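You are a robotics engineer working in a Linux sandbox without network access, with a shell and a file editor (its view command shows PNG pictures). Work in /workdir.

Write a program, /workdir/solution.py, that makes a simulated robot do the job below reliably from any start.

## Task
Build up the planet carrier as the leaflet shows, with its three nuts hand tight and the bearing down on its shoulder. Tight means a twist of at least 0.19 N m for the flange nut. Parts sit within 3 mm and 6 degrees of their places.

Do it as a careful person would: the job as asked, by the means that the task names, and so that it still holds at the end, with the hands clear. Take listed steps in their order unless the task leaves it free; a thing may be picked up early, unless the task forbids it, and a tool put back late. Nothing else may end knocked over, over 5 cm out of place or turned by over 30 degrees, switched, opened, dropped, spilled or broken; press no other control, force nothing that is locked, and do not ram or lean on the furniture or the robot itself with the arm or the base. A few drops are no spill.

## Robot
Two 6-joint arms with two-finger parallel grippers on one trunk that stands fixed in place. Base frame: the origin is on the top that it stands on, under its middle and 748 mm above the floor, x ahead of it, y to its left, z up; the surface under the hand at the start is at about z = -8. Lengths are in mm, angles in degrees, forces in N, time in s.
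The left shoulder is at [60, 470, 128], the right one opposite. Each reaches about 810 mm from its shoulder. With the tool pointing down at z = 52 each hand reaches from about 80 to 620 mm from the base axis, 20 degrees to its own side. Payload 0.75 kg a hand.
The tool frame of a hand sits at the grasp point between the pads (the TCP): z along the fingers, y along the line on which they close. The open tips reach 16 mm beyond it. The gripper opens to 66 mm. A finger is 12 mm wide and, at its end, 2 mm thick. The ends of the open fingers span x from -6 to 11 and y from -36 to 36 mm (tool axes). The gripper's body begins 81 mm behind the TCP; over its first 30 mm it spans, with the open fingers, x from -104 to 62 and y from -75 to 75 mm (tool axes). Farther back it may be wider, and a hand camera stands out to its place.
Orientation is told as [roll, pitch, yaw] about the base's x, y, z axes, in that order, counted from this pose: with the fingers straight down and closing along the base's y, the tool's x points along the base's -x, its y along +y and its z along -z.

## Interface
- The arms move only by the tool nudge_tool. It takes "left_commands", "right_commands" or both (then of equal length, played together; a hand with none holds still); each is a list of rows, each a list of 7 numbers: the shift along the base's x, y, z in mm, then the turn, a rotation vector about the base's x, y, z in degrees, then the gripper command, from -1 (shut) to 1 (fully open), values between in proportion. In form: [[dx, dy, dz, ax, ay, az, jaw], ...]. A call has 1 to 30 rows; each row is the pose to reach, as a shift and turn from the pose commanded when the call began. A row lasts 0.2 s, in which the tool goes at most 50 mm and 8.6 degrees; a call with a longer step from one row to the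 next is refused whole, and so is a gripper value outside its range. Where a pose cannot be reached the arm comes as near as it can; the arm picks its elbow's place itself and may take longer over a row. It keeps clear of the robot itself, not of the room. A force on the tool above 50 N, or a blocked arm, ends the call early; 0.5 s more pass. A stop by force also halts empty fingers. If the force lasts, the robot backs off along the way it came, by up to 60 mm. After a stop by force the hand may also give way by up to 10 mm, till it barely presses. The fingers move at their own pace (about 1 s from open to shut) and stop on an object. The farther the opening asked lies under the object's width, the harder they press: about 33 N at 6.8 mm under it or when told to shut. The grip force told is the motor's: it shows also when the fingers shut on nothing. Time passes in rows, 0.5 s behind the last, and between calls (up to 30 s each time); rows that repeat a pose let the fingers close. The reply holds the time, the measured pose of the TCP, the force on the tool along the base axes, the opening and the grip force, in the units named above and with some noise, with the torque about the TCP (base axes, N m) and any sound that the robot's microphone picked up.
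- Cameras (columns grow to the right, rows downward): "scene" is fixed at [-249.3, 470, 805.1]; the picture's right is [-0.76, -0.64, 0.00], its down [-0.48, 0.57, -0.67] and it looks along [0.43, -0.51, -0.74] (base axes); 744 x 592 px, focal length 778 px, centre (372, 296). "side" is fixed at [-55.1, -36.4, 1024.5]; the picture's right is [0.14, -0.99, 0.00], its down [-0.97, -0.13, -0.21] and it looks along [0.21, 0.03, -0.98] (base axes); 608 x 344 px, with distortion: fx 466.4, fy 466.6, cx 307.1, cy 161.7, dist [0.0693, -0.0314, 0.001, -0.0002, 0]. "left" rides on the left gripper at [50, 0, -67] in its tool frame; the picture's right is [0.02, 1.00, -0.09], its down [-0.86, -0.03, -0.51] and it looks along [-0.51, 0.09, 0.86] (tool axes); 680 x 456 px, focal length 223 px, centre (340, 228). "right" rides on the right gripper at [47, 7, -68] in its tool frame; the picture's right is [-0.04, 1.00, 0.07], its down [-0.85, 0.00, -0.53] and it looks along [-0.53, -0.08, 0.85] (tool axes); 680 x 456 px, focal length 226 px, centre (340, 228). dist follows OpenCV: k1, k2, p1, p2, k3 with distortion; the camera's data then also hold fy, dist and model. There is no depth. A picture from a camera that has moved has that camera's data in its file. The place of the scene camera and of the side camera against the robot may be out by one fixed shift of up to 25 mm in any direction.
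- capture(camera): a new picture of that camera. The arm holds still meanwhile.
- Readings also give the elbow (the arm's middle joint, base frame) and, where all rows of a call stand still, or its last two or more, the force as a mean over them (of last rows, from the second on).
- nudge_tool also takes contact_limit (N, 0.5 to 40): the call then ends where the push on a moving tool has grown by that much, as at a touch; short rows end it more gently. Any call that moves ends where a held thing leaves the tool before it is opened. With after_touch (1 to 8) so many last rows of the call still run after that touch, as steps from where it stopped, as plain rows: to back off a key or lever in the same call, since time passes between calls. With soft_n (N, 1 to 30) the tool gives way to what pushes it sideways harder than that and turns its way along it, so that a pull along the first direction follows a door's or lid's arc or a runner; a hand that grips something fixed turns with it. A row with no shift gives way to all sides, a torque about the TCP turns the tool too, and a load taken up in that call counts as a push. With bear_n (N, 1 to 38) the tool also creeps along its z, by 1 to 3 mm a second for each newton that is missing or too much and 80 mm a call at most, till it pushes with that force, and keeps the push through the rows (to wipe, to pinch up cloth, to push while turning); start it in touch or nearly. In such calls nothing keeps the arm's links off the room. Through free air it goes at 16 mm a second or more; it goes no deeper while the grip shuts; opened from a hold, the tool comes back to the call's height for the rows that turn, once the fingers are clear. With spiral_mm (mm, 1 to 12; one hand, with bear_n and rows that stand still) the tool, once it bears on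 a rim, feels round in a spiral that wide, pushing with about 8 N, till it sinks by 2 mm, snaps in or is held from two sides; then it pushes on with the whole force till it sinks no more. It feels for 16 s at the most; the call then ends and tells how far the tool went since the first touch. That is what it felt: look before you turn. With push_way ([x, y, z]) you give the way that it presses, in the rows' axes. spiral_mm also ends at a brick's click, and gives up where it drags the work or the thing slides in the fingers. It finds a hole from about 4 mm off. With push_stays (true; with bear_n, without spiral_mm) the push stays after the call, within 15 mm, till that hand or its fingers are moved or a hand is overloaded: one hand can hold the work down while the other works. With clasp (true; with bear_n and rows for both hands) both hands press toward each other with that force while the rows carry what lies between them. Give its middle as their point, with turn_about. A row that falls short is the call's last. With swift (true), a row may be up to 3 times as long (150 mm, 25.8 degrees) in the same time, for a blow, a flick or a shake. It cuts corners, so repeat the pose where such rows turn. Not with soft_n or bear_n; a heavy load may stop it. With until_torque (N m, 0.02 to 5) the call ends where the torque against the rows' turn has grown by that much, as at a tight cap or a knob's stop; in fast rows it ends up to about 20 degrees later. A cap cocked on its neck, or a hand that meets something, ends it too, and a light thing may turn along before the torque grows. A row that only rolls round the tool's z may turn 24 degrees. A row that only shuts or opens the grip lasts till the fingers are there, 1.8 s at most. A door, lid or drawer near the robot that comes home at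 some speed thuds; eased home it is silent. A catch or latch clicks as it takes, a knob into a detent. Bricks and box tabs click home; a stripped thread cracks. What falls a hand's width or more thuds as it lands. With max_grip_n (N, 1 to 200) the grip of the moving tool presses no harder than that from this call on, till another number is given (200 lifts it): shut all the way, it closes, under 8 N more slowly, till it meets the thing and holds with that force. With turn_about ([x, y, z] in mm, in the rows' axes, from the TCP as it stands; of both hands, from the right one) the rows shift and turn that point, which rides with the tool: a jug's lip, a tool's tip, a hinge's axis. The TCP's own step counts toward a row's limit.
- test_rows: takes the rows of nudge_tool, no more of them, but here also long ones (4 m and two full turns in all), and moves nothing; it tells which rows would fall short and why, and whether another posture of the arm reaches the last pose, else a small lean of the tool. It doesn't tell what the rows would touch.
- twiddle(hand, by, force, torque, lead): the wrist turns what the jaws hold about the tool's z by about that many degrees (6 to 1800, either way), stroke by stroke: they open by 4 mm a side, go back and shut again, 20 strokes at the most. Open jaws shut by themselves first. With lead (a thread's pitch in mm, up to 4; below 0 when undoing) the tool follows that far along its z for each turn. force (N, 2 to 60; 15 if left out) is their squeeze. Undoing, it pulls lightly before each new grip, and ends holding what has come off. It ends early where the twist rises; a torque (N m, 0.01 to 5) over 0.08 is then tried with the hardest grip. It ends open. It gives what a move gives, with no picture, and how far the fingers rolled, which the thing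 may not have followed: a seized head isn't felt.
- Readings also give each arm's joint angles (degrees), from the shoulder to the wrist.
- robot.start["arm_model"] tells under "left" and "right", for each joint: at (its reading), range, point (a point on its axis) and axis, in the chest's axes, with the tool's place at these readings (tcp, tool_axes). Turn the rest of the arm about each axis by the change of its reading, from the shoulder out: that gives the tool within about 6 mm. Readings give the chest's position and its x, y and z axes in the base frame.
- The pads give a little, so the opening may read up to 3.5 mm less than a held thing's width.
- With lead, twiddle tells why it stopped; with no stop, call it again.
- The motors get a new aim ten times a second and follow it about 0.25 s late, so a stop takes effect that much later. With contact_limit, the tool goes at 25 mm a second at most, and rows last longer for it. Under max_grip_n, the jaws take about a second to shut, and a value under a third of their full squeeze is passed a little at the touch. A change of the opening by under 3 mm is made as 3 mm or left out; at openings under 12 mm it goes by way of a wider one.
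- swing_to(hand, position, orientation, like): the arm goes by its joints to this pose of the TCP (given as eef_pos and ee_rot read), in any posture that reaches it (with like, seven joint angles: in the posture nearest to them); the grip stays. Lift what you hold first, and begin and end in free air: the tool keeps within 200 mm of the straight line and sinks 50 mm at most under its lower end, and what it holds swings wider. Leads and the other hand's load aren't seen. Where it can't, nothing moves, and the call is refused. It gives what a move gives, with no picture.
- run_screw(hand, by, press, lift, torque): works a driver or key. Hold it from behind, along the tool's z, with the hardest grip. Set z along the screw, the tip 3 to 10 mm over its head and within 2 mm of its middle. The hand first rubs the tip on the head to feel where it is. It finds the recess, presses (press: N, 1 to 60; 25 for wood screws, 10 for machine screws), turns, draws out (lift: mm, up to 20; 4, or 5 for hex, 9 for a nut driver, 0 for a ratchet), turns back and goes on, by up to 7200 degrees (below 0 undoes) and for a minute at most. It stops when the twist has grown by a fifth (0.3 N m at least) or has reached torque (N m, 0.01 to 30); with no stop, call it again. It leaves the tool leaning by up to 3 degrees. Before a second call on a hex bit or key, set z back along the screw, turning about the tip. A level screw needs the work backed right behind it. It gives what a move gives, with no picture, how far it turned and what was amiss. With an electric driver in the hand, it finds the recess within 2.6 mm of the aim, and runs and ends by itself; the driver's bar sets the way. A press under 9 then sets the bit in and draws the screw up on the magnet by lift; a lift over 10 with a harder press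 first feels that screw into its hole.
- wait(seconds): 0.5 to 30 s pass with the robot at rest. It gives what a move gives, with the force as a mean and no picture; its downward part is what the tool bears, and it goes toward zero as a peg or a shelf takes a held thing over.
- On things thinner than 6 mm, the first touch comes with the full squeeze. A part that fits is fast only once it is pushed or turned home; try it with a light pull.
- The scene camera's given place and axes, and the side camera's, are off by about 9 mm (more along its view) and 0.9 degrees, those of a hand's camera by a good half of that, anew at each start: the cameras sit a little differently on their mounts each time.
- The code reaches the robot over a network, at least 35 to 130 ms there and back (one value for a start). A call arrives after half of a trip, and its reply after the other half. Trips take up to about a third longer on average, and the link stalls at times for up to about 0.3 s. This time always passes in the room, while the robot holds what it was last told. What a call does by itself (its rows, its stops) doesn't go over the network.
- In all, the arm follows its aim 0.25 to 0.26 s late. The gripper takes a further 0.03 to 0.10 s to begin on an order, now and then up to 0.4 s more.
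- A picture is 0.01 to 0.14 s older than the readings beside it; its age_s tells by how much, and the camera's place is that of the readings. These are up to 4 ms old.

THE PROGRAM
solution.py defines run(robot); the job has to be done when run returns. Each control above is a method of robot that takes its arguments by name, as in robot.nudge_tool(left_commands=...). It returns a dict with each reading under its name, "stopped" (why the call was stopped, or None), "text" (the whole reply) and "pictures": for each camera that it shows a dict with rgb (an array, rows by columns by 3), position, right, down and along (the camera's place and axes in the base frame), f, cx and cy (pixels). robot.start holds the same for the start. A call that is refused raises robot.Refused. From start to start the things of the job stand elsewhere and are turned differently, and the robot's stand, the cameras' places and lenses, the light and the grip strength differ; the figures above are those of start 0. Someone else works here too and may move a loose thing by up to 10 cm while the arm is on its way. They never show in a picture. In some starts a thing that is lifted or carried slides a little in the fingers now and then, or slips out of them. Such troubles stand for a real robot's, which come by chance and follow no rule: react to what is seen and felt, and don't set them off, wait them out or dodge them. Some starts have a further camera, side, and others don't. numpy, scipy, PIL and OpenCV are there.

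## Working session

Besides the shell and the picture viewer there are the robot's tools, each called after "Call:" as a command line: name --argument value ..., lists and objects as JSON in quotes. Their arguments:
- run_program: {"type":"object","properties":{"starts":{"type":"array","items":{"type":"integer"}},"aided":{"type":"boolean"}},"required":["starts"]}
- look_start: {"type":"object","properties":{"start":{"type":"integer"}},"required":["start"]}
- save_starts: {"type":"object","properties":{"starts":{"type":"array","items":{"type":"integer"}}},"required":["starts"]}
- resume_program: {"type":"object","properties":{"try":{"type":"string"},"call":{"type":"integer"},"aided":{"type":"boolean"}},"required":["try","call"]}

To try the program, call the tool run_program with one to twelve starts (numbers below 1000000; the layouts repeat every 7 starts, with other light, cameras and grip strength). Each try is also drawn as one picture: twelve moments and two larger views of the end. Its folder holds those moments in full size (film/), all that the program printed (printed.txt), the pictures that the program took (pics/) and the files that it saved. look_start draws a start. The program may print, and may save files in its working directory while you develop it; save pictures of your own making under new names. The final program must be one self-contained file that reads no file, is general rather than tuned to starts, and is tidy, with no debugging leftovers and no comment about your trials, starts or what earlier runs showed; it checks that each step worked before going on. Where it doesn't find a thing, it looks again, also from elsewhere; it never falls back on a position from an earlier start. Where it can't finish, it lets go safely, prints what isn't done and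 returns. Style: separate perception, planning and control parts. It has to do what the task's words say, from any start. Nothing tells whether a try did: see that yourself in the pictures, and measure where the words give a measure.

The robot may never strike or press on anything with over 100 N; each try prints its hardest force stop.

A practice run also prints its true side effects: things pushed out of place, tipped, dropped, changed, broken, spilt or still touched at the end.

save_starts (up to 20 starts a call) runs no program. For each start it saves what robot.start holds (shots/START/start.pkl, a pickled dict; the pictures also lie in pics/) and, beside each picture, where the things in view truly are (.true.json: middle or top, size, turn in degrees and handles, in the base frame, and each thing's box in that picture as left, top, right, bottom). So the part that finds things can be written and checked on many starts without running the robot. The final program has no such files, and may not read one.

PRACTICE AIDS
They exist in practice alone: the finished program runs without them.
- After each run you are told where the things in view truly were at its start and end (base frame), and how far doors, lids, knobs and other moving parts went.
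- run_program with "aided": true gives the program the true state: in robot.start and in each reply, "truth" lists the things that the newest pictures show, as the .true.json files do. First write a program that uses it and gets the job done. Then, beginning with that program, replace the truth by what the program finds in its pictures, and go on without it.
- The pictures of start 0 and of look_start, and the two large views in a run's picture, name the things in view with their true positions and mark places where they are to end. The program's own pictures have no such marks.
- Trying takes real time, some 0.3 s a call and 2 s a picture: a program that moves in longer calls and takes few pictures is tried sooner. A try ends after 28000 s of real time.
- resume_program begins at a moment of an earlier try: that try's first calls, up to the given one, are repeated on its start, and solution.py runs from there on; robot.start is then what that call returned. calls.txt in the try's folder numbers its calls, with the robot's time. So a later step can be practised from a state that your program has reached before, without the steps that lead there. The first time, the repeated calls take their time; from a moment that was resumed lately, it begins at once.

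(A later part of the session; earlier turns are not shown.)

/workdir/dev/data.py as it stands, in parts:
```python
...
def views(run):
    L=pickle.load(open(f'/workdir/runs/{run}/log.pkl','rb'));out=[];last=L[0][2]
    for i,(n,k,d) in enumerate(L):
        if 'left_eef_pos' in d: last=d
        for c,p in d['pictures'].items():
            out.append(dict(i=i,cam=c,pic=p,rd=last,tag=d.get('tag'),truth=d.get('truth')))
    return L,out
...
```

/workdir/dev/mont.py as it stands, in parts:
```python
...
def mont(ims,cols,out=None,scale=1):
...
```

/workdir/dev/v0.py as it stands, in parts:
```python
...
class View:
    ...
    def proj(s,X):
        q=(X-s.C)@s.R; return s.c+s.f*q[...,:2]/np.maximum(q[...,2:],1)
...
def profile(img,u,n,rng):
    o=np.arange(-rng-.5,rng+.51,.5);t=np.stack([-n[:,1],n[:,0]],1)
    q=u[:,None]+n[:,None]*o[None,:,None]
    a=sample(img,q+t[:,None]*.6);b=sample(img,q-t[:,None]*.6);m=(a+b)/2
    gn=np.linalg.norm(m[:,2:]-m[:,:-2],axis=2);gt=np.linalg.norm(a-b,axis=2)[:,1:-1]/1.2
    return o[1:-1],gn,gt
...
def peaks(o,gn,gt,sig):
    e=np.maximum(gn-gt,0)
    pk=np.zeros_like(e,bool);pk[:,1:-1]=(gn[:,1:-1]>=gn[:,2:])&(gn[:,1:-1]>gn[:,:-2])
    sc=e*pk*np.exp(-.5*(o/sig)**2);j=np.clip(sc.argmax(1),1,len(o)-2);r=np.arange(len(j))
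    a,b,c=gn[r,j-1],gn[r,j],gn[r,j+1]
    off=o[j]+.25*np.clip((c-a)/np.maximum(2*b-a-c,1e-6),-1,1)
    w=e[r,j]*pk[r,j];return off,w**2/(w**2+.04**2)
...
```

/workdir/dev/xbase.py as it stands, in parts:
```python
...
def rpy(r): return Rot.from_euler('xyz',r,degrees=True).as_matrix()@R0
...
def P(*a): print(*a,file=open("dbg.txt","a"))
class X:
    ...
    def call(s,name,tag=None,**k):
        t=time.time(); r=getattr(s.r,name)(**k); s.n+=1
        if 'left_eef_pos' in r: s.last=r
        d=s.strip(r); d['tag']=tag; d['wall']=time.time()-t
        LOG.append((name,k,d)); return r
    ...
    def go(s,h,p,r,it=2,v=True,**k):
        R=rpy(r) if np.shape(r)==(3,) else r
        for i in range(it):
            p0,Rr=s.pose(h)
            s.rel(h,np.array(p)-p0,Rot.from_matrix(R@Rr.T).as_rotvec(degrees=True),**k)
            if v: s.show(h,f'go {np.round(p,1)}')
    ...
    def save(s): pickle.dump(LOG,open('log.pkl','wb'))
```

```bash
cd /workdir
cat > dev/xkin.py <<'E'
def rot(w): return Rot.from_rotvec(w).as_matrix()
def rv(R): return Rot.from_matrix(R).as_rotvec()
class K:
    def __init__(s,m):
        J=[0,1,3,4,5,6];s.A=np.array(m['axis'])[J];s.A/=np.linalg.norm(s.A,axis=1)[:,None];s.P=np.array(m['point'])[J]+[0,0,128];s.q0=np.radians(m['at'])[J]
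        s.p=np.array(m['tcp'])+[0,0,128];u,_,v=np.linalg.svd(np.array(m['tool_axes']).T);s.R=u@v
    def fk(s,q):
        R=np.eye(3);t=np.zeros(3);A=[];Pp=[]
        for a,p,d in zip(s.A,s.P,q-s.q0):
            A.append(R@a);Pp.append(R@p+t);r=rot(a*d);t=t+R@(p-r@p);R=R@r
        p=R@s.p+t;A=np.array(A)
        return p,R@s.R,np.r_[np.cross(A,p-np.array(Pp)).T,A.T]
    def ik(s,p,R,q):
        for i in range(8):
            a,b,J=s.fk(q);q=q+np.linalg.solve(J,np.r_[p-a,rv(R@b.T)])
        return q
    def q(s,l,h): return s.ik(np.array(l[h+'_eef_pos']),rpy(l[h+'_ee_rot']),np.radians(l[h+'_joint angles'])[[0,1,3,4,5,6]])
E
cat > dev/e3.py <<'E'
def run(robot):
    x=X(robot);h='left';k=K(robot.start['arm_model'][h]);np.set_printoptions(suppress=True,precision=2,linewidth=200)
    def jrows(dqs,**kw):
        q=k.q(x.last,h);p,R,_=k.fk(q);rows=[]
        for d in dqs:
            a,b,_=k.fk(q+np.radians(d));rows.append([*map(float,a-p),*map(float,np.degrees(rv(b@R.T))),x.jaw[h]])
        x.call('nudge_tool',left_commands=rows,**kw)
    def crow(ds,**kw): x.call('nudge_tool',left_commands=[[*map(float,d),0,0,0,x.jaw[h]] for d in ds],**kw)
    def sh(t): P(t,np.degrees(k.q(x.last,h)-q0),np.array(x.last[h+'_eef_pos'])-p0,x.last[h+'_ft_force'])
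    try:
        x.go('right',[200,-250,200],[0,0,55],it=1,v=False);x.go('left',[200,150,200],[0,0,-55],it=1,v=False)
        x.go(h,[200,20,110],[0,0,-70],it=2,v=False);q0=k.q(x.last,h);p0=np.array(x.last[h+'_eef_pos'])
        for i in range(2): x.call('wait',seconds=2);sh('wait')
        one=np.ones(6)
        jrows([one*-.5,-one,-one*1.5]);sh('-1.5')
        for i in range(12): jrows([one*.2]);sh(f'{-1.3+.2*i:.1f}')
        for i in range(8): jrows([-one*.2]);sh(f'{.7-.2*i:.1f}')
        jrows([one*.7]);sh('0')
        for rep in range(2):
            for sg in (1,-1):
                jrows([one*sg*a for a in (1,1.5,1.5,1.2,.9,.6,.4,.2,.1,0)]);sh(f'from {sg}')
        for rep in range(2):
            for sg in (1,-1):
                jrows([one*sg*a*(-1)**i for i,a in enumerate(np.linspace(1,0,14)) for _ in range(2)]);sh(f'dither {sg}')
        for rep in range(3):
            crow([[0,0,z] for z in (10,20,20,16,12,9,6,4,2,1,0)]);sh('from above')
        for i in range(5): crow([[0,0,-z] for z in (1,2,3)]);sh('down3')
        crow([[0,0,15]]);sh('up')
        for j in (0,-1,1,-1,.3):
            x.jaw[h]=j;crow([[0,0,0]]);sh(f'jaw {j}');crow([[0,0,0]]);sh('still')
    finally: x.save()
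E
cat dev/xbase.py dev/xkin.py dev/e3.py > solution.py
```

```text
(no output)
```

Call:
run_program --starts '[3]' --aided true

```text
start 3: the program ran to its end; ended at 93 s after 55 calls; force stops 0; side effects: none; picture: runs/005_start3/film.png
truly, at the start (base frame, mm): planet pin middle [206.0, 202.0, 16.0], turned -106.0 degrees; flanged bush middle [77.0, 130.0, 7.0], turned -111.0 degrees; planet gear middle [242.0, 130.0, 6.0], turned -89.0 degrees; planet pin middle [38.0, 158.0, 16.0], turned -100.0 degrees; flanged bush middle [118.0, 213.0, 7.0], turned -64.0 degrees; planet gear middle [277.0, 230.0, 6.0], turned -96.0 degrees; planet pin middle [87.0, 299.0, 16.0], turned -85.0 degrees; flanged bush middle [315.0, 282.0, 7.0], turned -97.0 degrees; planet gear middle [236.0, 326.0, 6.0], turned -74.0 degrees; carrier cover middle [188.0, -174.0, 14.0], turned -88.0 degrees; blue-sealed bearing middle [209.0, -387.0, 1.0], turned -74.0 degrees; flange nut middle [53.0, -119.0, 2.0], turned -112.0 degrees; flange nut middle [-4.0, -199.0, 2.0], turned -67.0 degrees; flange nut middle [55.0, -308.0, 2.0], turned -83.0 degrees; leaflet middle [462.0, -23.0, 136.0], turned -80.0 degrees; planet carrier middle [201.0, -19.0, 24.0], turned -67.0 degrees
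truly, at the end (base frame, mm): planet pin middle [206.0, 202.0, 16.0], turned -106.0 degrees; flanged bush middle [77.0, 130.0, 7.0], turned -111.0 degrees; planet gear middle [242.0, 130.0, 6.0], turned -89.0 degrees; planet pin middle [38.0, 158.0, 16.0], turned -100.0 degrees; flanged bush middle [118.0, 213.0, 7.0], turned -64.0 degrees; planet gear middle [277.0, 230.0, 6.0], turned -96.0 degrees; planet pin middle [87.0, 299.0, 16.0], turned -85.0 degrees; flanged bush middle [315.0, 282.0, 7.0], turned -97.0 degrees; planet gear middle [236.0, 326.0, 6.0], turned -74.0 degrees; carrier cover middle [188.0, -174.0, 14.0], turned -88.0 degrees; blue-sealed bearing middle [209.0, -387.0, 1.0], turned -74.0 degrees; flange nut middle [53.0, -119.0, 2.0], turned -112.0 degrees; flange nut middle [-4.0, -199.0, 2.0], turned -67.0 degrees; flange nut middle [55.0, -308.0, 2.0], turned -83.0 degrees; planet carrier middle [201.0, -19.0, 24.0], turned -67.0 degrees; leaflet middle [462.0, -23.0, 136.0], turned -80.0 degrees
```

```bash
cd /workdir && cat runs/005_start3/dbg.txt | tr -s ' '
```

```text
wait [ 0. 0.01 -0.04 -0. 0.03 0. ] [ 0. -0.1 0.1] [-1.9, 5.5, -1.0]
wait [ 0. 0.01 -0.06 -0. 0.05 0. ] [ 0. -0.1 0.2] [-2.9, 5.6, -0.4]
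-1.5 [-1.28 0.07 -1.95 -1.26 -1.31 -2.09] [18.4 -8.1 9.7] [0.5, -0.5, -1.6]
-1.3 [-1.29 0.04 -1.96 -1.26 -1.56 -2.19] [18.7 -9. 10.1] [0.2, -2.4, -0.9]
-1.1 [-1.25 0.07 -2.01 -1.26 -0.84 -2.06] [17.7 -6.9 10. ] [0.2, 1.2, -0.8]
-0.9 [-1.31 0.05 -1.91 -0.85 -1.12 -2.11] [17. -7.7 9.7] [1.6, -2.4, -0.5]
-0.7 [-1.14 0.07 -1.98 -0.86 -0.57 -1.75] [15.2 -6.6 9.8] [1.6, 0.1, 0.7]
-0.5 [-0.95 0.03 -1.8 -0.87 -0.7 -1.45] [13.6 -6.8 9.2] [2.0, -2.5, 1.8]
-0.3 [-0.61 0.04 -1.48 -0.67 -0.53 -1.06] [ 9.6 -6. 7.4] [0.3, -1.2, 1.1]
-0.1 [-0.54 0.13 -1.19 -0.26 -0.53 -0.88] [ 7.3 -5.3 5.1] [-0.2, 0.7, 0.8]
0.1 [-0.44 0.3 -1.09 0.06 -0.31 -0.76] [ 5.1 -4.7 3.1] [0.9, 0.4, 2.0]
0.3 [-0.2 0.61 -1.08 0.3 0.26 -0.57] [ 1.8 -3.5 0.5] [0.8, 0.3, 2.0]
0.5 [ 0.07 0.88 -0.99 0.43 0.59 -0.22] [-1.3 -2.7 -2.2] [-0.2, 1.8, 1.1]
0.7 [ 0.25 1.05 -0.58 0.57 0.8 -0.26] [-4. -0.7 -5.7] [-0.3, 1.0, 0.8]
0.9 [ 0.41 1.27 -0.61 0.8 1.01 0.05] [-6.2 -0.7 -7.3] [0.2, 1.9, 1.6]
0.7 [ 0.43 1.29 -0.64 0.6 1.03 0.02] [-5.7 -0.6 -7.3] [0.0, 1.5, -0.5]
0.5 [ 0.44 1.27 -0.64 0.48 0.85 -0.05] [-5.2 -1.1 -7.2] [-0.6, 1.2, 0.7]
0.3 [ 0.46 1.31 -0.89 0.45 0.46 -0.04] [-4.5 -3.5 -6.3] [-0.2, 0.2, -0.7]
0.1 [ 0.45 1.31 -1.06 0.04 0.66 -0.05] [-3.1 -3.2 -5.4] [-0.6, 2.0, -1.3]
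-0.1 [ 0.24 1.26 -1.12 0.02 0.47 -0.46] [-1.1 -3.6 -4.7] [-0.8, 0.6, -1.9]
-0.3 [ 0.21 1.28 -1.33 -0.3 0.26 -0.62] [ 0.7 -4.8 -3.9] [-0.2, 1.9, -1.9]
-0.5 [-0.39 1.34 -1.51 -0.21 -0.12 -1.25] [ 5.9 -5.4 -3.4] [-0.7, 1.1, -2.3]
-0.7 [-0.51 1.13 -1.56 -0.44 -0.76 -1.51] [ 8.3 -7.3 -1.4] [-0.3, -2.0, -1.1]
0 [-0.5 1.09 -1.51 0.19 0.02 -1.04] [ 5.3 -5.2 -1.3] [0.9, -2.2, -0.4]
from 1 [ 0.18 1.86 -1.05 0.16 0.58 -0.65] [ -1.3 -2.6 -10.1] [1.1, 0.5, -2.3]
from -1 [-0.38 0.57 -1.48 -0.14 -0.08 -0.75] [ 5.5 -5.5 2.9] [-0.3, 0.1, 0.9]
from 1 [ 0.29 1.73 -0.59 0.26 0.16 -0.56] [ -2.7 -2.4 -11.3] [-0.4, 0.0, -2.7]
from -1 [-0.35 0.46 -1.34 -0.14 -0.21 -0.62] [ 5.3 -5.4 3.1] [0.8, -0.4, 1.5]
dither 1 [ 0.18 0.53 -0.85 0.1 0.22 -0.54] [-0.9 -3.4 0. ] [-1.7, 2.2, -0.6]
dither -1 [ 0.01 0.86 -1.01 -0.01 -0.15 -0.59] [ 1.4 -4.7 -2. ] [-0.7, 0.3, 0.3]
dither 1 [-0.26 1.3 -1.09 0.01 0.2 -0.86] [ 3.2 -3.1 -5.2] [1.0, -0.6, 0.2]
dither -1 [ 0.17 1.35 -1.35 -0.01 -0.3 -0.33] [ 0.7 -6.9 -4.3] [2.1, -4.6, 0.5]
from above [ 0.18 0.9 -1.54 -0.03 -0.06 -0.31] [ 0.7 -7.1 0.4] [0.2, -2.3, 0.7]
from above [ 0.18 0.92 -1.2 -0.02 -0.12 -0.42] [ 0.3 -5.8 -1.5] [1.4, -3.1, 1.3]
from above [ 0.17 0.8 -1.49 -0.03 -0.01 -0.42] [ 0.7 -6.7 1. ] [0.3, -2.6, 1.2]
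down3 [ 0.15 0.74 -0.89 -0.03 -0.65 -0.44] [ 0.7 -6.2 -1.6] [0.1, -2.9, 1.4]
down3 [ 0.18 0.78 -0.84 -0.04 -0.95 -0.41] [ 0.7 -7. -2.2] [0.8, -1.3, 1.6]
down3 [ 0.17 0.74 -0.31 -0.05 -1.63 -0.52] [ 0.8 -6.9 -4.5] [0.1, -1.0, 1.7]
down3 [ 0.14 0.82 0.03 0.06 -2.05 -0.58] [ 0.7 -6.8 -6.9] [-0.9, -1.4, 1.4]
down3 [ 0.12 0.93 0.34 0.06 -2.47 -0.6 ] [ 0.8 -6.7 -9.4] [1.1, -1.7, 1.8]
up [ 0.12 0.91 -0.55 -0. -0.35 -0.58] [ 0.1 -3.6 -4.7] [-2.4, 4.1, -1.4]
jaw 0 [ 0.08 0.94 -0.76 0. -0.08 -0.62] [ 0.4 -3.5 -3.9] [-1.9, 3.7, -2.0]
still [ 0.08 0.94 -0.76 0. -0.08 -0.62] [ 0.4 -3.5 -3.9] [-2.3, 3.8, -1.0]
jaw -1 [ 0.1 0.91 -0.71 -0.1 -0.09 -0.58] [ 0.5 -3.3 -3.9] [-0.6, 2.0, -1.8]
still [ 0.1 0.91 -0.71 -0.1 -0.09 -0.58] [ 0.5 -3.3 -3.9] [-1.4, 2.4, -1.0]
jaw 1 [ 0.06 0.94 -0.73 0.1 -0.32 -0.86] [ 0.4 -4.2 -4.1] [0.6, -1.1, -1.0]
still [ 0.06 0.94 -0.73 0.1 -0.32 -0.86] [ 0.4 -4.2 -4.1] [0.0, -1.2, -0.4]
jaw -1 [ 0.05 0.9 -0.79 0.01 0.1 -0.85] [ 0.5 -3. -3.4] [0.0, 1.8, -0.1]
still [ 0.05 0.9 -0.79 0.01 0.1 -0.85] [ 0.5 -3. -3.4] [-0.1, 2.4, -0.2]
jaw 0.3 [ 0.02 0.91 -0.81 0.01 0.1 -0.78] [ 0.7 -3. -3.4] [-0.2, 1.3, -0.9]
still [ 0.02 0.91 -0.81 0.01 0.1 -0.78] [ 0.7 -3. -3.4] [-0.7, 1.4, -1.2]
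```

```bash
cd /workdir && cat > tmp/a.py <<'E'
exec(open('dev/xbase.py').read());exec(open('dev/xkin.py').read())
np.set_printoptions(suppress=True,precision=2,linewidth=200)
L=pickle.load(open('runs/005_start3/log.pkl','rb'));h='left';k=K(L[0][2]['arm_model'][h])
q0=k.q(L[4][2],h)
for i in list(range(4,22))+list(range(44,56)):
    n,kw,l=L[i];q=k.q(l,h);J=k.fk(q)[2];J[:3]/=1000
    print(i,l['time_s'],np.degrees(q-q0),-J.T@np.r_[l[h+'_ft_force'],l[h+'_torque']],l['right_eef_pos'])
print(L[8][2]['text'].split('\n')[-4:], L[48][2]['text'].split('\n')[-4:])
E
python3 tmp/a.py | tr -s ' '
```

```text
4 6.9 [0. 0. 0. 0. 0. 0.] [-0.21 -0.44 -1.85 -0.14 -1.17 -0.05] [198.8, -248.4, 206.7]
5 9.5 [ 0. 0.01 -0.04 -0. 0.03 0. ] [-0.03 -0.52 -1.78 -0.04 -1.11 -0.06] [198.8, -248.4, 206.7]
6 12.1 [ 0. 0.01 -0.06 -0. 0.05 0. ] [-0.47 -0.24 -1.7 -0.25 -1.18 -0.06] [198.8, -248.4, 206.7]
7 13.3 [-1.28 0.07 -1.95 -1.26 -1.31 -2.09] [ 0.19 -0.8 -0.35 0.01 0.08 -0.04] [198.8, -248.4, 206.7]
8 14.2 [-1.29 0.04 -1.96 -1.26 -1.56 -2.19] [-0.28 -0.43 0.31 -0.08 0.45 -0.01] [198.8, -248.4, 206.7]
9 15.0 [-1.25 0.07 -2.01 -1.26 -0.84 -2.06] [ 0.24 -0.38 -0.5 0.14 -0.2 0.04] [198.8, -248.4, 206.7]
10 15.8 [-1.31 0.05 -1.91 -0.85 -1.12 -2.11] [ 0.33 -0.19 0.59 0.13 0.58 0.03] [198.8, -248.4, 206.7]
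11 16.7 [-1.14 0.07 -1.98 -0.86 -0.57 -1.75] [0.72 0.3 0.28 0.31 0.05 0.03] [198.8, -248.4, 206.7]
12 17.5 [-0.95 0.03 -1.8 -0.87 -0.7 -1.45] [0.5 0.95 1.36 0.22 0.66 0.04] [198.8, -248.4, 206.7]
13 18.3 [-0.61 0.04 -1.48 -0.67 -0.53 -1.06] [-0.09 0.49 0.6 0.03 0.2 0.05] [198.8, -248.4, 206.7]
14 19.1 [-0.54 0.13 -1.19 -0.26 -0.53 -0.88] [-0.05 0.42 0.09 0.11 -0.1 0.06] [198.8, -248.4, 206.7]
15 19.9 [-0.44 0.3 -1.09 0.06 -0.31 -0.76] [ 0.5 0.99 0.59 0.2 0.01 -0.03] [198.8, -248.4, 206.7]
16 20.8 [-0.2 0.61 -1.08 0.3 0.26 -0.57] [0.33 1.01 0.63 0.22 0.05 0.08] [198.8, -248.4, 206.7]
17 21.7 [ 0.07 0.88 -0.99 0.43 0.59 -0.22] [ 0.19 0.52 -0.11 0.11 -0.32 -0.03] [198.8, -248.4, 206.7]
18 22.6 [ 0.25 1.05 -0.58 0.57 0.8 -0.26] [-0.02 0.4 -0. 0.01 -0.17 0.02] [198.8, -248.4, 206.7]
19 23.4 [ 0.41 1.27 -0.61 0.8 1.01 0.05] [ 0.3 0.74 0.02 0.19 -0.33 0.04] [198.8, -248.4, 206.7]
20 24.2 [ 0.43 1.29 -0.64 0.6 1.03 0.02] [ 0.22 -0.22 -0.47 0.06 -0.23 -0.02] [198.8, -248.4, 206.7]
21 25.0 [ 0.44 1.27 -0.64 0.48 0.85 -0.05] [-0.05 0.25 -0.2 -0.12 -0.32 -0.06] [198.8, -248.4, 206.7]
44 80.8 [ 0.12 0.93 0.34 0.06 -2.47 -0.6 ] [0.26 0.85 0.99 0.16 0.33 0.01] [198.7, -248.5, 206.7]
45 81.6 [ 0.12 0.91 -0.55 -0. -0.35 -0.58] [-0.46 -0.72 -1.59 -0.17 -0.87 -0.06] [198.7, -248.5, 206.7]
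46 82.8 [ 0.08 0.94 -0.76 0. -0.08 -0.62] [-0.3 -1. -1.63 -0.19 -0.78 -0.05] [198.7, -248.5, 206.7]
47 83.6 [ 0.08 0.94 -0.76 0. -0.08 -0.62] [-0.43 -0.53 -1.39 -0.25 -0.82 -0.09] [198.7, -248.5, 206.7]
48 84.8 [ 0.1 0.91 -0.71 -0.1 -0.09 -0.58] [ 0.08 -0.86 -1.04 -0.08 -0.38 -0.07] [198.7, -248.5, 206.7]
49 85.6 [ 0.1 0.91 -0.71 -0.1 -0.09 -0.58] [-0.24 -0.47 -0.95 -0.21 -0.48 -0.06] [198.7, -248.5, 206.7]
50 87.2 [ 0.06 0.94 -0.73 0.1 -0.32 -0.86] [ 0.11 -0.52 -0.03 0.11 0.18 0.01] [198.7, -248.5, 206.7]
51 88.0 [ 0.06 0.94 -0.73 0.1 -0.32 -0.86] [-0.15 -0.26 0.09 -0.02 0.13 -0.02] [198.7, -248.5, 206.7]
52 89.7 [ 0.05 0.9 -0.79 0.01 0.1 -0.85] [ 0.21 -0.15 -0.55 0.05 -0.41 0.04] [198.7, -248.5, 206.7]
53 90.5 [ 0.05 0.9 -0.79 0.01 0.1 -0.85] [ 0.28 -0.2 -0.73 0.08 -0.52 0.01] [198.7, -248.5, 206.7]
54 91.9 [ 0.02 0.91 -0.81 0.01 0.1 -0.78] [ 0.11 -0.46 -0.61 0.02 -0.26 -0.02] [198.7, -248.5, 206.7]
55 92.7 [ 0.02 0.91 -0.81 0.01 0.1 -0.78] [-0.08 -0.63 -0.79 -0.08 -0.34 -0.04] [198.7, -248.5, 206.7]
['right_elbow: [40.1, -499.9, 432.1]', "left joints allow a turn about the tool's z of: [170.0, -170.0]", 'chest position: [-0.0, 0.1, 128.0]', 'chest axes: [[1.0, 0.0, 0.0], [0.0, 1.0, 0.0], [0.0, 0.0, 1.0]]'] ['right_elbow: [40.1, -499.9, 432.1]', "left joints allow a turn about the tool's z of: [170.0, -170.0]", 'chest position: [-0.0, 0.1, 128.0]', 'chest axes: [[1.0, 0.0, 0.0], [0.0, 1.0, 0.0], [0.0, 0.0, 1.0]]']
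```

```bash
cd /workdir && python3 - <<'E'
s=open('dev/e3.py').read()
a=s.index("        for i in range(2): x.call('wait'");b=s.index("    finally")
s=s[:a]+'''        crow([[0,3,-3]]);sh('centre')
        for i in range(10): crow([[0,0,.01*(-1)**i]]*8);sh('tiny')
        for i in range(10): crow([[0,0,.3*(-1)**i]]*8);sh('small')
        for i in range(10): crow([[0,0,z] for z in (15,30,30,25,20,16,12,9,6,4,2,1,0)]);sh('above')
        for i in range(10): crow([[z,0,0] for z in (10,10,8,6,4,2,1,0)]);sh('side')
        for i in range(6): crow([[z,0,0] for z in np.linspace(8,0,28)]);sh('slow side')
        for i in range(12): crow([[0,0,-2]]);sh('down2')
'''+s[b:]
s=s.replace(",x.last[h+'_ft_force'])",",tau())").replace("    try:","""    def tau():
        l=x.last;J=k.fk(k.q(l,h))[2];J[:3]/=1000;return (-J.T@np.r_[l[h+'_ft_force'],l[h+'_torque']])[[0,1,2,4]]
    try:""")
open('dev/e4.py','w').write(s)
E
cat dev/xbase.py dev/xkin.py dev/e4.py > solution.py
```

```text
(no output)
```

Call:
run_program --starts '[3]'

```text
start 3: the program ran to its end; ended at 153 s after 63 calls; force stops 0; side effects: none; picture: runs/006_start3/film.png
truly, at the start (base frame, mm): planet pin middle [206.0, 202.0, 16.0], turned -106.0 degrees; flanged bush middle [77.0, 130.0, 7.0], turned -111.0 degrees; planet gear middle [242.0, 130.0, 6.0], turned -89.0 degrees; planet pin middle [38.0, 158.0, 16.0], turned -100.0 degrees; flanged bush middle [118.0, 213.0, 7.0], turned -64.0 degrees; planet gear middle [277.0, 230.0, 6.0], turned -96.0 degrees; planet pin middle [87.0, 299.0, 16.0], turned -85.0 degrees; flanged bush middle [315.0, 282.0, 7.0], turned -97.0 degrees; planet gear middle [236.0, 326.0, 6.0], turned -74.0 degrees; carrier cover middle [188.0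, -174.0, 14.0], turned -88.0 degrees; blue-sealed bearing middle [209.0, -387.0, 1.0], turned -74.0 degrees; flange nut middle [53.0, -119.0, 2.0], turned -112.0 degrees; flange nut middle [-4.0, -199.0, 2.0], turned -67.0 degrees; flange nut middle [55.0, -308.0, 2.0], turned -83.0 degrees; leaflet middle [462.0, -23.0, 136.0], turned -80.0 degrees; planet carrier middle [201.0, -19.0, 24.0], turned -67.0 degrees
truly, at the end (base frame, mm): planet pin middle [206.0, 202.0, 16.0], turned -106.0 degrees; flanged bush middle [77.0, 130.0, 7.0], turned -111.0 degrees; planet gear middle [242.0, 130.0, 6.0], turned -89.0 degrees; planet pin middle [38.0, 158.0, 16.0], turned -100.0 degrees; flanged bush middle [118.0, 213.0, 7.0], turned -64.0 degrees; planet gear middle [277.0, 230.0, 6.0], turned -96.0 degrees; planet pin middle [87.0, 299.0, 16.0], turned -85.0 degrees; flanged bush middle [315.0, 282.0, 7.0], turned -97.0 degrees; planet gear middle [236.0, 326.0, 6.0], turned -74.0 degrees; carrier cover middle [188.0, -174.0, 14.0], turned -88.0 degrees; blue-sealed bearing middle [209.0, -387.0, 1.0], turned -74.0 degrees; flange nut middle [53.0, -119.0, 2.0], turned -112.0 degrees; flange nut middle [-4.0, -199.0, 2.0], turned -67.0 degrees; flange nut middle [55.0, -308.0, 2.0], turned -83.0 degrees; planet carrier middle [201.0, -19.0, 24.0], turned -67.0 degrees; leaflet middle [462.0, -23.0, 136.0], turned -80.0 degrees
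```

```bash
cd /workdir && cat runs/006_start3/dbg.txt | tr -s ' '
```

```text
centre [-0.02 0.05 0.17 -0.01 -0.52 -0.12] [ 0.5 -0.9 -1.3] [-0.05 0.74 1.41 0.71]
tiny [-0.02 0.06 0.18 -0.01 -0.54 -0.12] [ 0.5 -0.9 -1.4] [-0.3 1. 1.31 0.51]
tiny [-0.02 0.06 0.18 -0.01 -0.54 -0.12] [ 0.5 -0.9 -1.4] [0.63 0.63 1.16 0.57]
tiny [-0.02 0.06 0.18 -0.01 -0.54 -0.12] [ 0.5 -0.9 -1.4] [-0.04 0.55 1.09 0.56]
tiny [-0.02 0.06 0.18 -0.01 -0.54 -0.12] [ 0.5 -0.9 -1.4] [-0.11 0.51 1.03 0.52]
tiny [-0.02 0.06 0.18 -0.01 -0.54 -0.12] [ 0.5 -0.9 -1.4] [0.38 0.37 0.85 0.45]
tiny [-0.02 0.04 0.22 -0.01 -0.55 -0.12] [ 0.5 -0.8 -1.4] [-0.02 0.83 1.4 0.63]
tiny [-0.02 0.04 0.22 -0.01 -0.55 -0.12] [ 0.5 -0.8 -1.4] [0.29 0.82 1.12 0.46]
tiny [-0.02 0.04 0.22 -0.01 -0.55 -0.12] [ 0.5 -0.8 -1.4] [0.03 0.73 1.14 0.51]
tiny [-0.02 0.04 0.22 -0.01 -0.55 -0.12] [ 0.5 -0.8 -1.4] [-0.11 0.35 1. 0.58]
tiny [-0.02 0.04 0.22 -0.01 -0.55 -0.12] [ 0.5 -0.8 -1.4] [0.47 0.58 0.96 0.45]
small [-0.02 0.04 0.22 -0.01 -0.55 -0.12] [ 0.5 -0.8 -1.4] [0.1 0.6 1.3 0.7]
small [-0.02 0.04 0.22 -0.01 -0.55 -0.12] [ 0.5 -0.8 -1.4] [-0.34 0.03 0.14 0.07]
small [-0.02 0.02 0.24 -0.01 -0.46 -0.22] [ 0.3 -0.4 -1.4] [ 0.1 -0.23 -0.83 -0.5 ]
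small [-0.01 0.07 0.19 -0. -0.35 -0.21] [ 0.2 -0.3 -1.5] [ 0. -0.22 -0.8 -0.47]
small [-0.01 0.07 0.19 -0. -0.35 -0.21] [ 0.2 -0.3 -1.5] [ 0.25 -0.26 -0.72 -0.43]
small [-0.01 0.07 0.19 -0. -0.35 -0.21] [ 0.2 -0.3 -1.5] [-0.28 -0.29 -0.86 -0.54]
small [-0.04 0.04 0.17 0. -0.11 -0.24] [ 0.2 0.5 -1.2] [-0.45 -0.24 -0.92 -0.6 ]
small [-0.04 0.03 0.18 0. -0.21 -0.24] [ 0.3 0.2 -1.2] [-0.12 0.19 -0.66 -0.64]
small [-0.03 0.03 0.19 0. -0.22 -0.33] [ 0.2 0.2 -1.2] [ 0.03 -0.14 -0.73 -0.47]
small [-0.04 0.05 0.15 0. -0.2 -0.34] [ 0.3 0.1 -1.2] [-0.02 0.84 0.23 -0.26]
above [-0.01 0.01 -0.36 0.08 -0.35 -0.33] [ 0.7 -2.8 1.8] [-0.06 0.78 0.77 0.2 ]
above [-0.01 0.05 -0.51 0.08 -0.24 -0.33] [ 0.8 -3.1 2.2] [0.19 0.55 0.73 0.27]
above [ 0.02 0.05 -0.36 -0.02 -0.4 -0.37] [ 0.8 -2.9 1.4] [0.14 0.94 0.88 0.22]
above [ 0.02 0.05 -0.46 -0.02 -0.28 -0.37] [ 0.8 -3. 2. ] [-0.07 0.82 0.76 0.16]
above [-0.04 0.01 -0.54 0.07 -0.37 -0.46] [ 1.2 -3.6 2.7] [-0.02 0.77 0.81 0.23]
above [-0.02 0.05 -0.2 -0.02 -0.45 -0.42] [ 1. -2.3 0.6] [0.15 1.07 1.02 0.22]
above [-0.07 0.08 -0.62 0.08 -0.27 -0.49] [ 1.4 -3.5 2.5] [0.07 0.83 0.61 0.05]
above [-0.06 0.1 -0.66 0.08 -0.24 -0.48] [ 1.4 -3.6 2.6] [-0.37 0.8 0.81 0.23]
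above [-0.01 0.05 -0.45 -0.02 -0.3 -0.41] [ 1.1 -2.9 1.9] [-0.34 0.83 0.86 0.24]
above [-0.05 0.14 -0.81 0.08 -0.14 -0.47] [ 1.4 -3.9 3. ] [0.32 0.78 0.68 0.13]
side [-0.48 0.46 -0.47 -0.01 -0.29 -0.78] [ 4.7 -1.7 -1.4] [0.33 0.33 1.2 0.8 ]
side [-0.54 0.47 -0.49 -0.01 -0.28 -0.74] [ 5.2 -1.6 -1.4] [-0.29 0.29 0.38 0.12]
side [-0.46 0.48 -0.31 -0. -0.37 -0.66] [ 4.4 -1.3 -2.4] [ 0.37 -0.05 0.29 0.23]
side [-0.4 0.77 -0.29 0.01 -0.38 -0.61] [ 3.9 -1.3 -4.9] [0.52 0.47 0.92 0.52]
side [-0.49 0.74 -0.23 0.01 -0.32 -0.69] [ 4.4 -0.6 -5. ] [-0.01 0.03 0.8 0.55]
side [-0.42 0.73 -0.21 0.01 -0.22 -0.62] [ 3.7 -0.4 -5. ] [ 0.13 -0.05 0.2 0.16]
side [-0.35 0.71 -0.42 0. -0.28 -0.55] [ 3.6 -1.7 -3.7] [-0.49 0.58 1.53 0.89]
side [-0.52 0.76 -0.33 0.01 -0.33 -0.72] [ 4.8 -1. -4.6] [0.09 0.43 1.55 1. ]
side [-0.47 0.7 -0.2 0.01 -0.3 -0.67] [ 4.2 -0.5 -4.8] [0.22 0.12 0.58 0.38]
side [-0.53 0.77 -0.4 0.01 -0.26 -0.73] [ 4.9 -1.1 -4.3] [0.67 0.2 1.18 0.8 ]
slow side [-0.58 0.8 -0.45 0.01 -0.24 -0.79] [ 5.4 -1.1 -4.3] [-0.32 0.05 0.97 0.75]
slow side [-0.54 0.77 -0.4 0. -0.36 -0.74] [ 5.1 -1.4 -4.3] [0.5 0.42 1.55 0.96]
slow side [-0.41 0.78 -0.38 0.01 -0.3 -0.61] [ 4. -1.4 -4.5] [ 0.45 -0.05 0.58 0.47]
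slow side [-0.33 0.73 -0.32 0. -0.41 -0.53] [ 3.4 -1.7 -4.4] [0.01 0.83 1.41 0.7 ]
slow side [-0.41 0.71 -0.3 0.01 -0.3 -0.61] [ 3.9 -1.1 -4.3] [0.44 0.34 1.3 0.87]
slow side [-0.47 0.74 -0.24 0. -0.5 -0.67] [ 4.5 -1.3 -4.9] [0.1 0.24 1.3 0.87]
down2 [-0.39 0.68 -0.15 -0. -0.73 -0.59] [ 4. -1.9 -4.9] [-0.04 0.85 1.31 0.6 ]
down2 [-0.42 0.74 -0.06 -0.01 -0.98 -0.62] [ 4.4 -2.2 -5.8] [0.28 0.83 1.36 0.63]
down2 [-0.42 0.75 -0.01 -0.01 -1.13 -0.62] [ 4.5 -2.5 -6.1] [0.42 0.37 0.8 0.44]
down2 [-0.42 0.76 0.37 -0.01 -1.43 -0.62] [ 4.2 -1.8 -8.2] [0.04 0.44 0.9 0.46]
down2 [-0.42 0.72 0.64 -0.01 -1.86 -0.62] [ 4.3 -2. -9.2] [0.32 0.84 1.18 0.45]
down2 [-0.43 0.74 0.84 -0.02 -2.18 -0.63] [ 4.5 -2.1 -10.4] [0.19 0.89 1.03 0.36]
down2 [-0.44 0.72 0.92 -0.02 -2.44 -0.64] [ 4.7 -2.6 -10.6] [0.38 0.5 0.39 0.05]
down2 [-0.41 0.71 1.41 -0.02 -2.92 -0.61] [ 4.3 -2. -13. ] [-0.1 0.96 0.84 0.18]
down2 [-0.38 0.78 1.72 -0.02 -3.3 -0.58] [ 4. -1.9 -15.2] [0.09 0.87 0.84 0.23]
down2 [-0.37 1.17 1.74 -0.02 -3.51 -0.57] [ 4. -2.3 -18.5] [-0.06 0.55 0.07 -0.22]
down2 [-0.38 1.17 1.96 -0.02 -3.83 -0.58] [ 4.1 -2.3 -19.6] [0.36 0.81 0.69 0.1 ]
down2 [-0.37 1.21 2.22 -0.02 -4.22 -0.58] [ 4.1 -2.4 -21.2] [0.44 0.61 0.47 0.03]
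```

```bash
cd /workdir
cat > tmp/fing.py <<'E'
import sys;sys.path.insert(0,'dev');sys.path.insert(0,'tmp')
from fit2 import *
ims=[]
for run in ('004_start0','004_start3'):
    L,V=views(run)
    for h in('left','right'):
        J=[v for v in V if v['tag']=='jaw' and v['cam']==h]
        for v in (J[0],J[3]):
            im=(255*(v['pic']['rgb'][130:330,200:480,::-1]/255)**.5).astype(np.uint8)
            ims.append(cv2.resize(im,None,fx=1.4,fy=1.4,interpolation=cv2.INTER_CUBIC))
mont(ims,4,'tmp/a.png')
E
python3 tmp/fing.py
```

```text
(no output)
```

View /workdir/tmp/a.png

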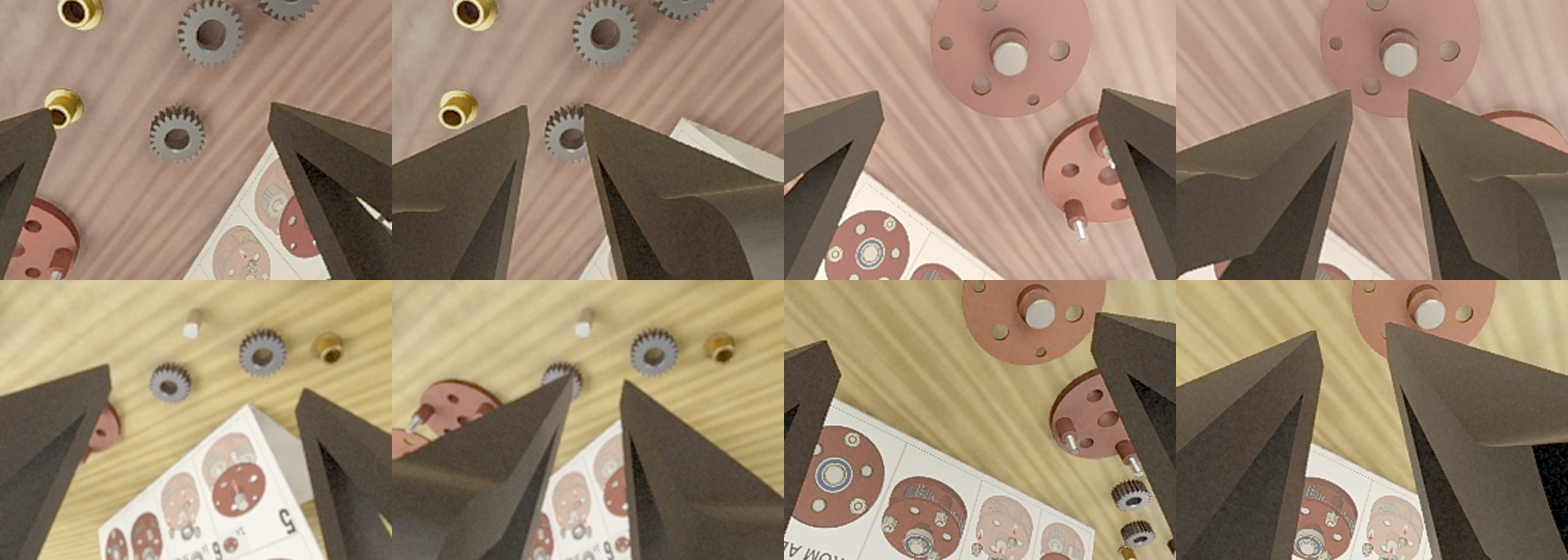

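```bash
cd /workdir && cat > tmp/fing.py <<'E'
import sys;sys.path.insert(0,'dev');sys.path.insert(0,'tmp')
from fit2 import *
np.set_printoptions(suppress=True,linewidth=200,precision=2)
MT={'004_start0left':[.24,2.98,-2.54],'004_start0right':[-2.79,2.72,-1.45],'004_start12left':[-.5,1.16,-4.44],'004_start12right':[3.7,-3.98,6.52],'004_start3left':[-1.29,-2.71,2.74],'004_start3right':[3.99,3.17,12.4],'004_start4left':[-5.37,-1.55,4.6],'004_start4right':[-3.23,1.71,5.42]}
cams=[]
for run in ('004_start0','004_start3','004_start4','004_start12'):
    L,V=views(run)
    for h in('left','right'):
        W=[v for v in V if v['cam']==h];Cs=[];Rs=[]
        for w in W:
            v=View(w['pic']);R=rpy(w['rd'][h+'_ee_rot']);Cs.append(R.T@(v.C-w['rd'][h+'_eef_pos']));Rs.append(R.T@v.R)
        R=Rot.from_matrix(Rs).mean().as_matrix();C=np.mean(Cs,0)+R@MT[run+h]
        vs=[]
        for w in [w for w in W if w['tag']=='jaw'][:5]:
            v=View(w['pic']);v.w=w['rd'][h+'_opening'];v.I=v.img;vs.append(v)
        cams.append((C,R,vs))
        print([v.w for v in vs],end='')
def pts(p,w):
    A,B,C,Dd,E=np.array([[p[0],p[1],-10],[p[2],p[3],p[4]],[p[2],p[7],p[4]],[p[5],p[7],p[4]],[p[6],p[8],-40]])
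    X=[];T=[]
    for g in(1,-1):
        for a,b,n in((A,B,14),(C,Dd,5),(Dd,E,20)):
            t=np.linspace(.12,.88,n)[:,None];X.append((a+(b-a)*t+[0,w/2,0])*[1,g,1]);T.append(np.tile((b-a)*[1,g,1]*g,(n,1)))
    return np.concatenate(X),np.concatenate(T)
x=np.r_[[8,17,6,1.5,16,-6,-12,0,0],np.zeros(48)]
def setc(i,x):
    C,R,vs=cams[i];d=x[9+6*i:15+6*i]
    for v in vs: v.C=C+d[:3];v.R=rot(np.radians(d[3:]))@R
    return vs
for rng in(25,12,6,3,2):
    obs=[]
    for i in range(8):
        for v in setc(i,x):
            X,T=pts(x,v.w);u=v.proj(X);t=v.proj(X+T*.001)-u;n=np.c_[-t[:,1],t[:,0]]/np.linalg.norm(t,axis=1)[:,None]
            o,gn,gt=profile(v.I,u,n,rng);off,w=peaks(o,gn,gt,rng)
            if v.w<3: w=w*np.tile(np.arange(39)<14,2)
            obs.append((u+n*off[:,None],n,w))
    def f(x):
        r=[x[9:]/np.tile([.8]*3+[.3]*3,8)];k=0
        for i in range(8):
            for v in setc(i,x):
                u,n,w=obs[k];k+=1;r.append(((v.proj(pts(x,v.w)[0])-u)*n).sum(1)*w)
        return np.concatenate(r)
    r=least_squares(f,x,loss='soft_l1',f_scale=max(rng/6,.7));x=r.x;print(rng,x[:9],np.median(abs(r.fun[48:])),np.percentile(abs(r.fun[48:]),95))
print(x[9:].reshape(8,6))
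ims=[]
for i in(0,3):
  for v in setc(i,x)[0:4:3]:
    im=(255*(v.rgb[...,::-1]/255)**.5).astype(np.uint8).copy()
    for g in(1,-1):
        P=np.array([[22,70,-52],[18,50,-30],[14,27,-21],[x[0],x[1],-10],[x[2],x[3],x[4]],[x[2],0,x[4]],[x[5],0,x[4]],[x[6],0,-40],[x[6]+(x[6]-x[5])*50/56,0,-90]])
        cv2.polylines(im,[v.proj((P+[0,v.w/2,0])*[1,g,1]).round().astype(np.int32)],False,(0,255,0))
    ims.append(im[150:])
mont(ims,2,'tmp/a.png')
E
python3 tmp/fing.py
```

```text
[65.9, 50.0, 33.0, 17.0, 0.0][65.9, 50.0, 33.0, 17.0, 0.0][65.9, 49.9, 33.0, 17.0, 0.0][65.9, 49.9, 33.0, 17.0, 0.0][66.0, 49.9, 33.0, 16.9, 0.0][66.0, 49.9, 33.0, 16.9, 0.0][66.1, 49.9, 33.1, 17.1, 0.0][66.1, 49.9, 33.1, 17.1, 0.0]25 [ 14.53  11.28   8.77   0.52  15.61  -1.64 -20.1    0.37   4.83] 0.2885628834321353 6.113876194022615
12 [ 13.84  11.7    8.75   0.36  15.35  -1.35 -22.31   0.05   6.  ] 0.20905970023191478 2.5166540143772558
6 [ 13.87  11.65   8.84   0.44  15.13  -1.3  -21.74  -0.01   5.78] 0.15296404023770704 1.1249286602708926
3 [ 13.9   11.6    8.89   0.39  15.1   -1.27 -21.41  -0.01   5.64] 0.13196863332225162 0.9410109762641193
2 [ 13.9   11.59   8.89   0.37  15.1   -1.26 -21.35  -0.01   5.62] 0.1282890117130591 0.8776475407886684
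[[-0.01 -0.19 -0.17 -0.57 -0.27 -0.  ]
 [-0.11  0.3   0.4  -0.18 -0.05 -0.24]
 [-0.12 -0.24  0.98  0.28  0.58 -0.05]
 [ 0.31  0.13 -0.72 -0.06  0.25 -0.09]
 [-0.3  -0.53  0.34  0.01 -0.08 -0.49]
 [-0.01  0.24  0.03  0.27 -0.04  0.43]
 [ 0.06 -0.28  0.   -0.23  0.1  -0.13]
 [ 0.18  0.04 -1.56 -0.02 -0.12  0.08]]
```

View /workdir/tmp/a.png

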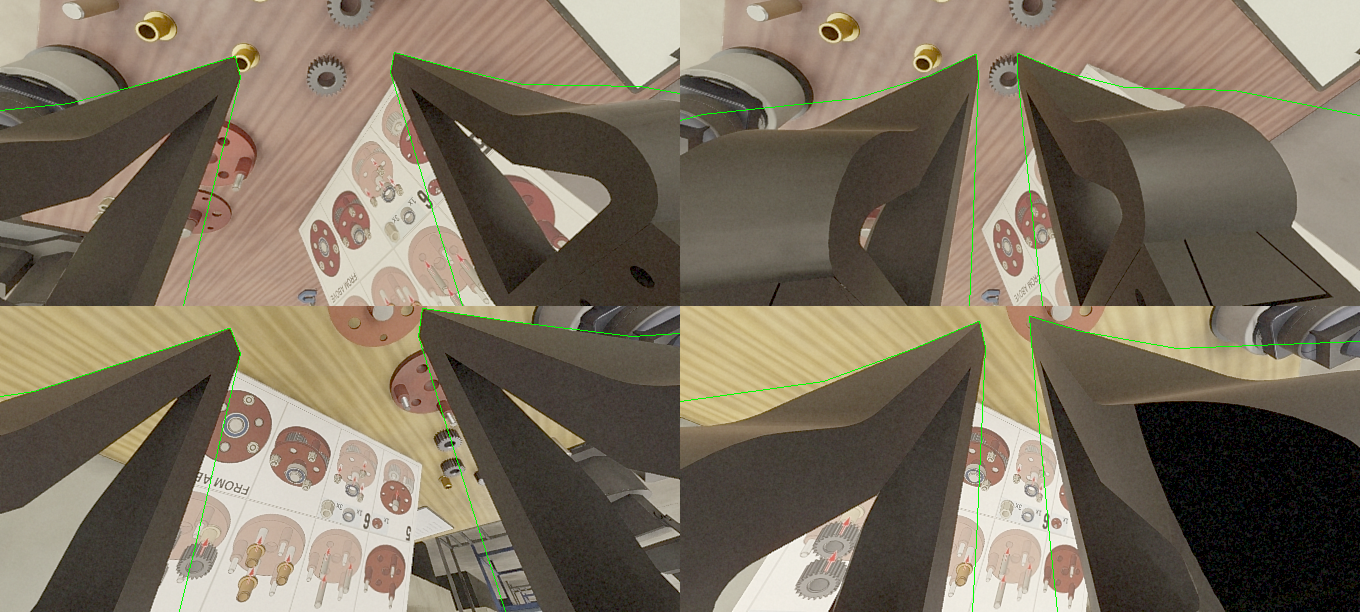

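```bash
cd /workdir && sed -i 's/x=np.r_\[\[8,17,6,1.5,16,-6,-12,0,0\]/x=np.r_[[13.9,11.6,8.9,.4,15.1,-1.3,-16,0,0]/; s/for rng in(25,12,6,3,2)/for rng in(8,5,3,2,2)/; s/r=\[x\[9:\]\/np.tile(\[.8\]\*3+\[.3\]\*3,8)\]/r=[x[9:]\/np.tile([.8]*3+[.3]*3,8),x[8:9]*(1000 if rng>2 else 1)]/' tmp/fing.py && sed -i 's/ims.append(im\[150:\])/ims.append(im[150:,130:550])/; s/mont(ims,2,/mont(ims,4,/' tmp/fing.py && python3 tmp/fing.py | tail -11
```

```text
3 [14.64 10.78  8.35 -1.01 19.   -2.66 -9.79  1.06  0.  ] 0.2774527633651926 1.9218842249652197
2 [ 14.15  11.01   8.76  -0.09  15.76  -1.53 -15.55   0.24   2.72] 0.15059811670461667 0.8593380024789726
2 [ 14.05  11.28   8.87   0.19  15.42  -1.29 -18.83   0.11   4.35] 0.15155818937458015 0.9107937840696403
[[-0.06 -0.2  -0.19 -0.56 -0.22 -0.01]
 [-0.07 -0.04  0.32 -0.37 -0.04 -0.3 ]
 [-0.24 -0.05  0.84  0.38  0.71 -0.02]
 [ 0.56 -0.08 -0.77 -0.21  0.08 -0.11]
 [-0.29 -0.42  0.28  0.11 -0.08 -0.54]
 [ 0.08 -0.   -0.06  0.11 -0.07  0.41]
 [-0.08 -0.01 -0.03 -0.09  0.2  -0.07]
 [ 0.22  0.03 -1.65 -0.09 -0.13  0.17]]
```

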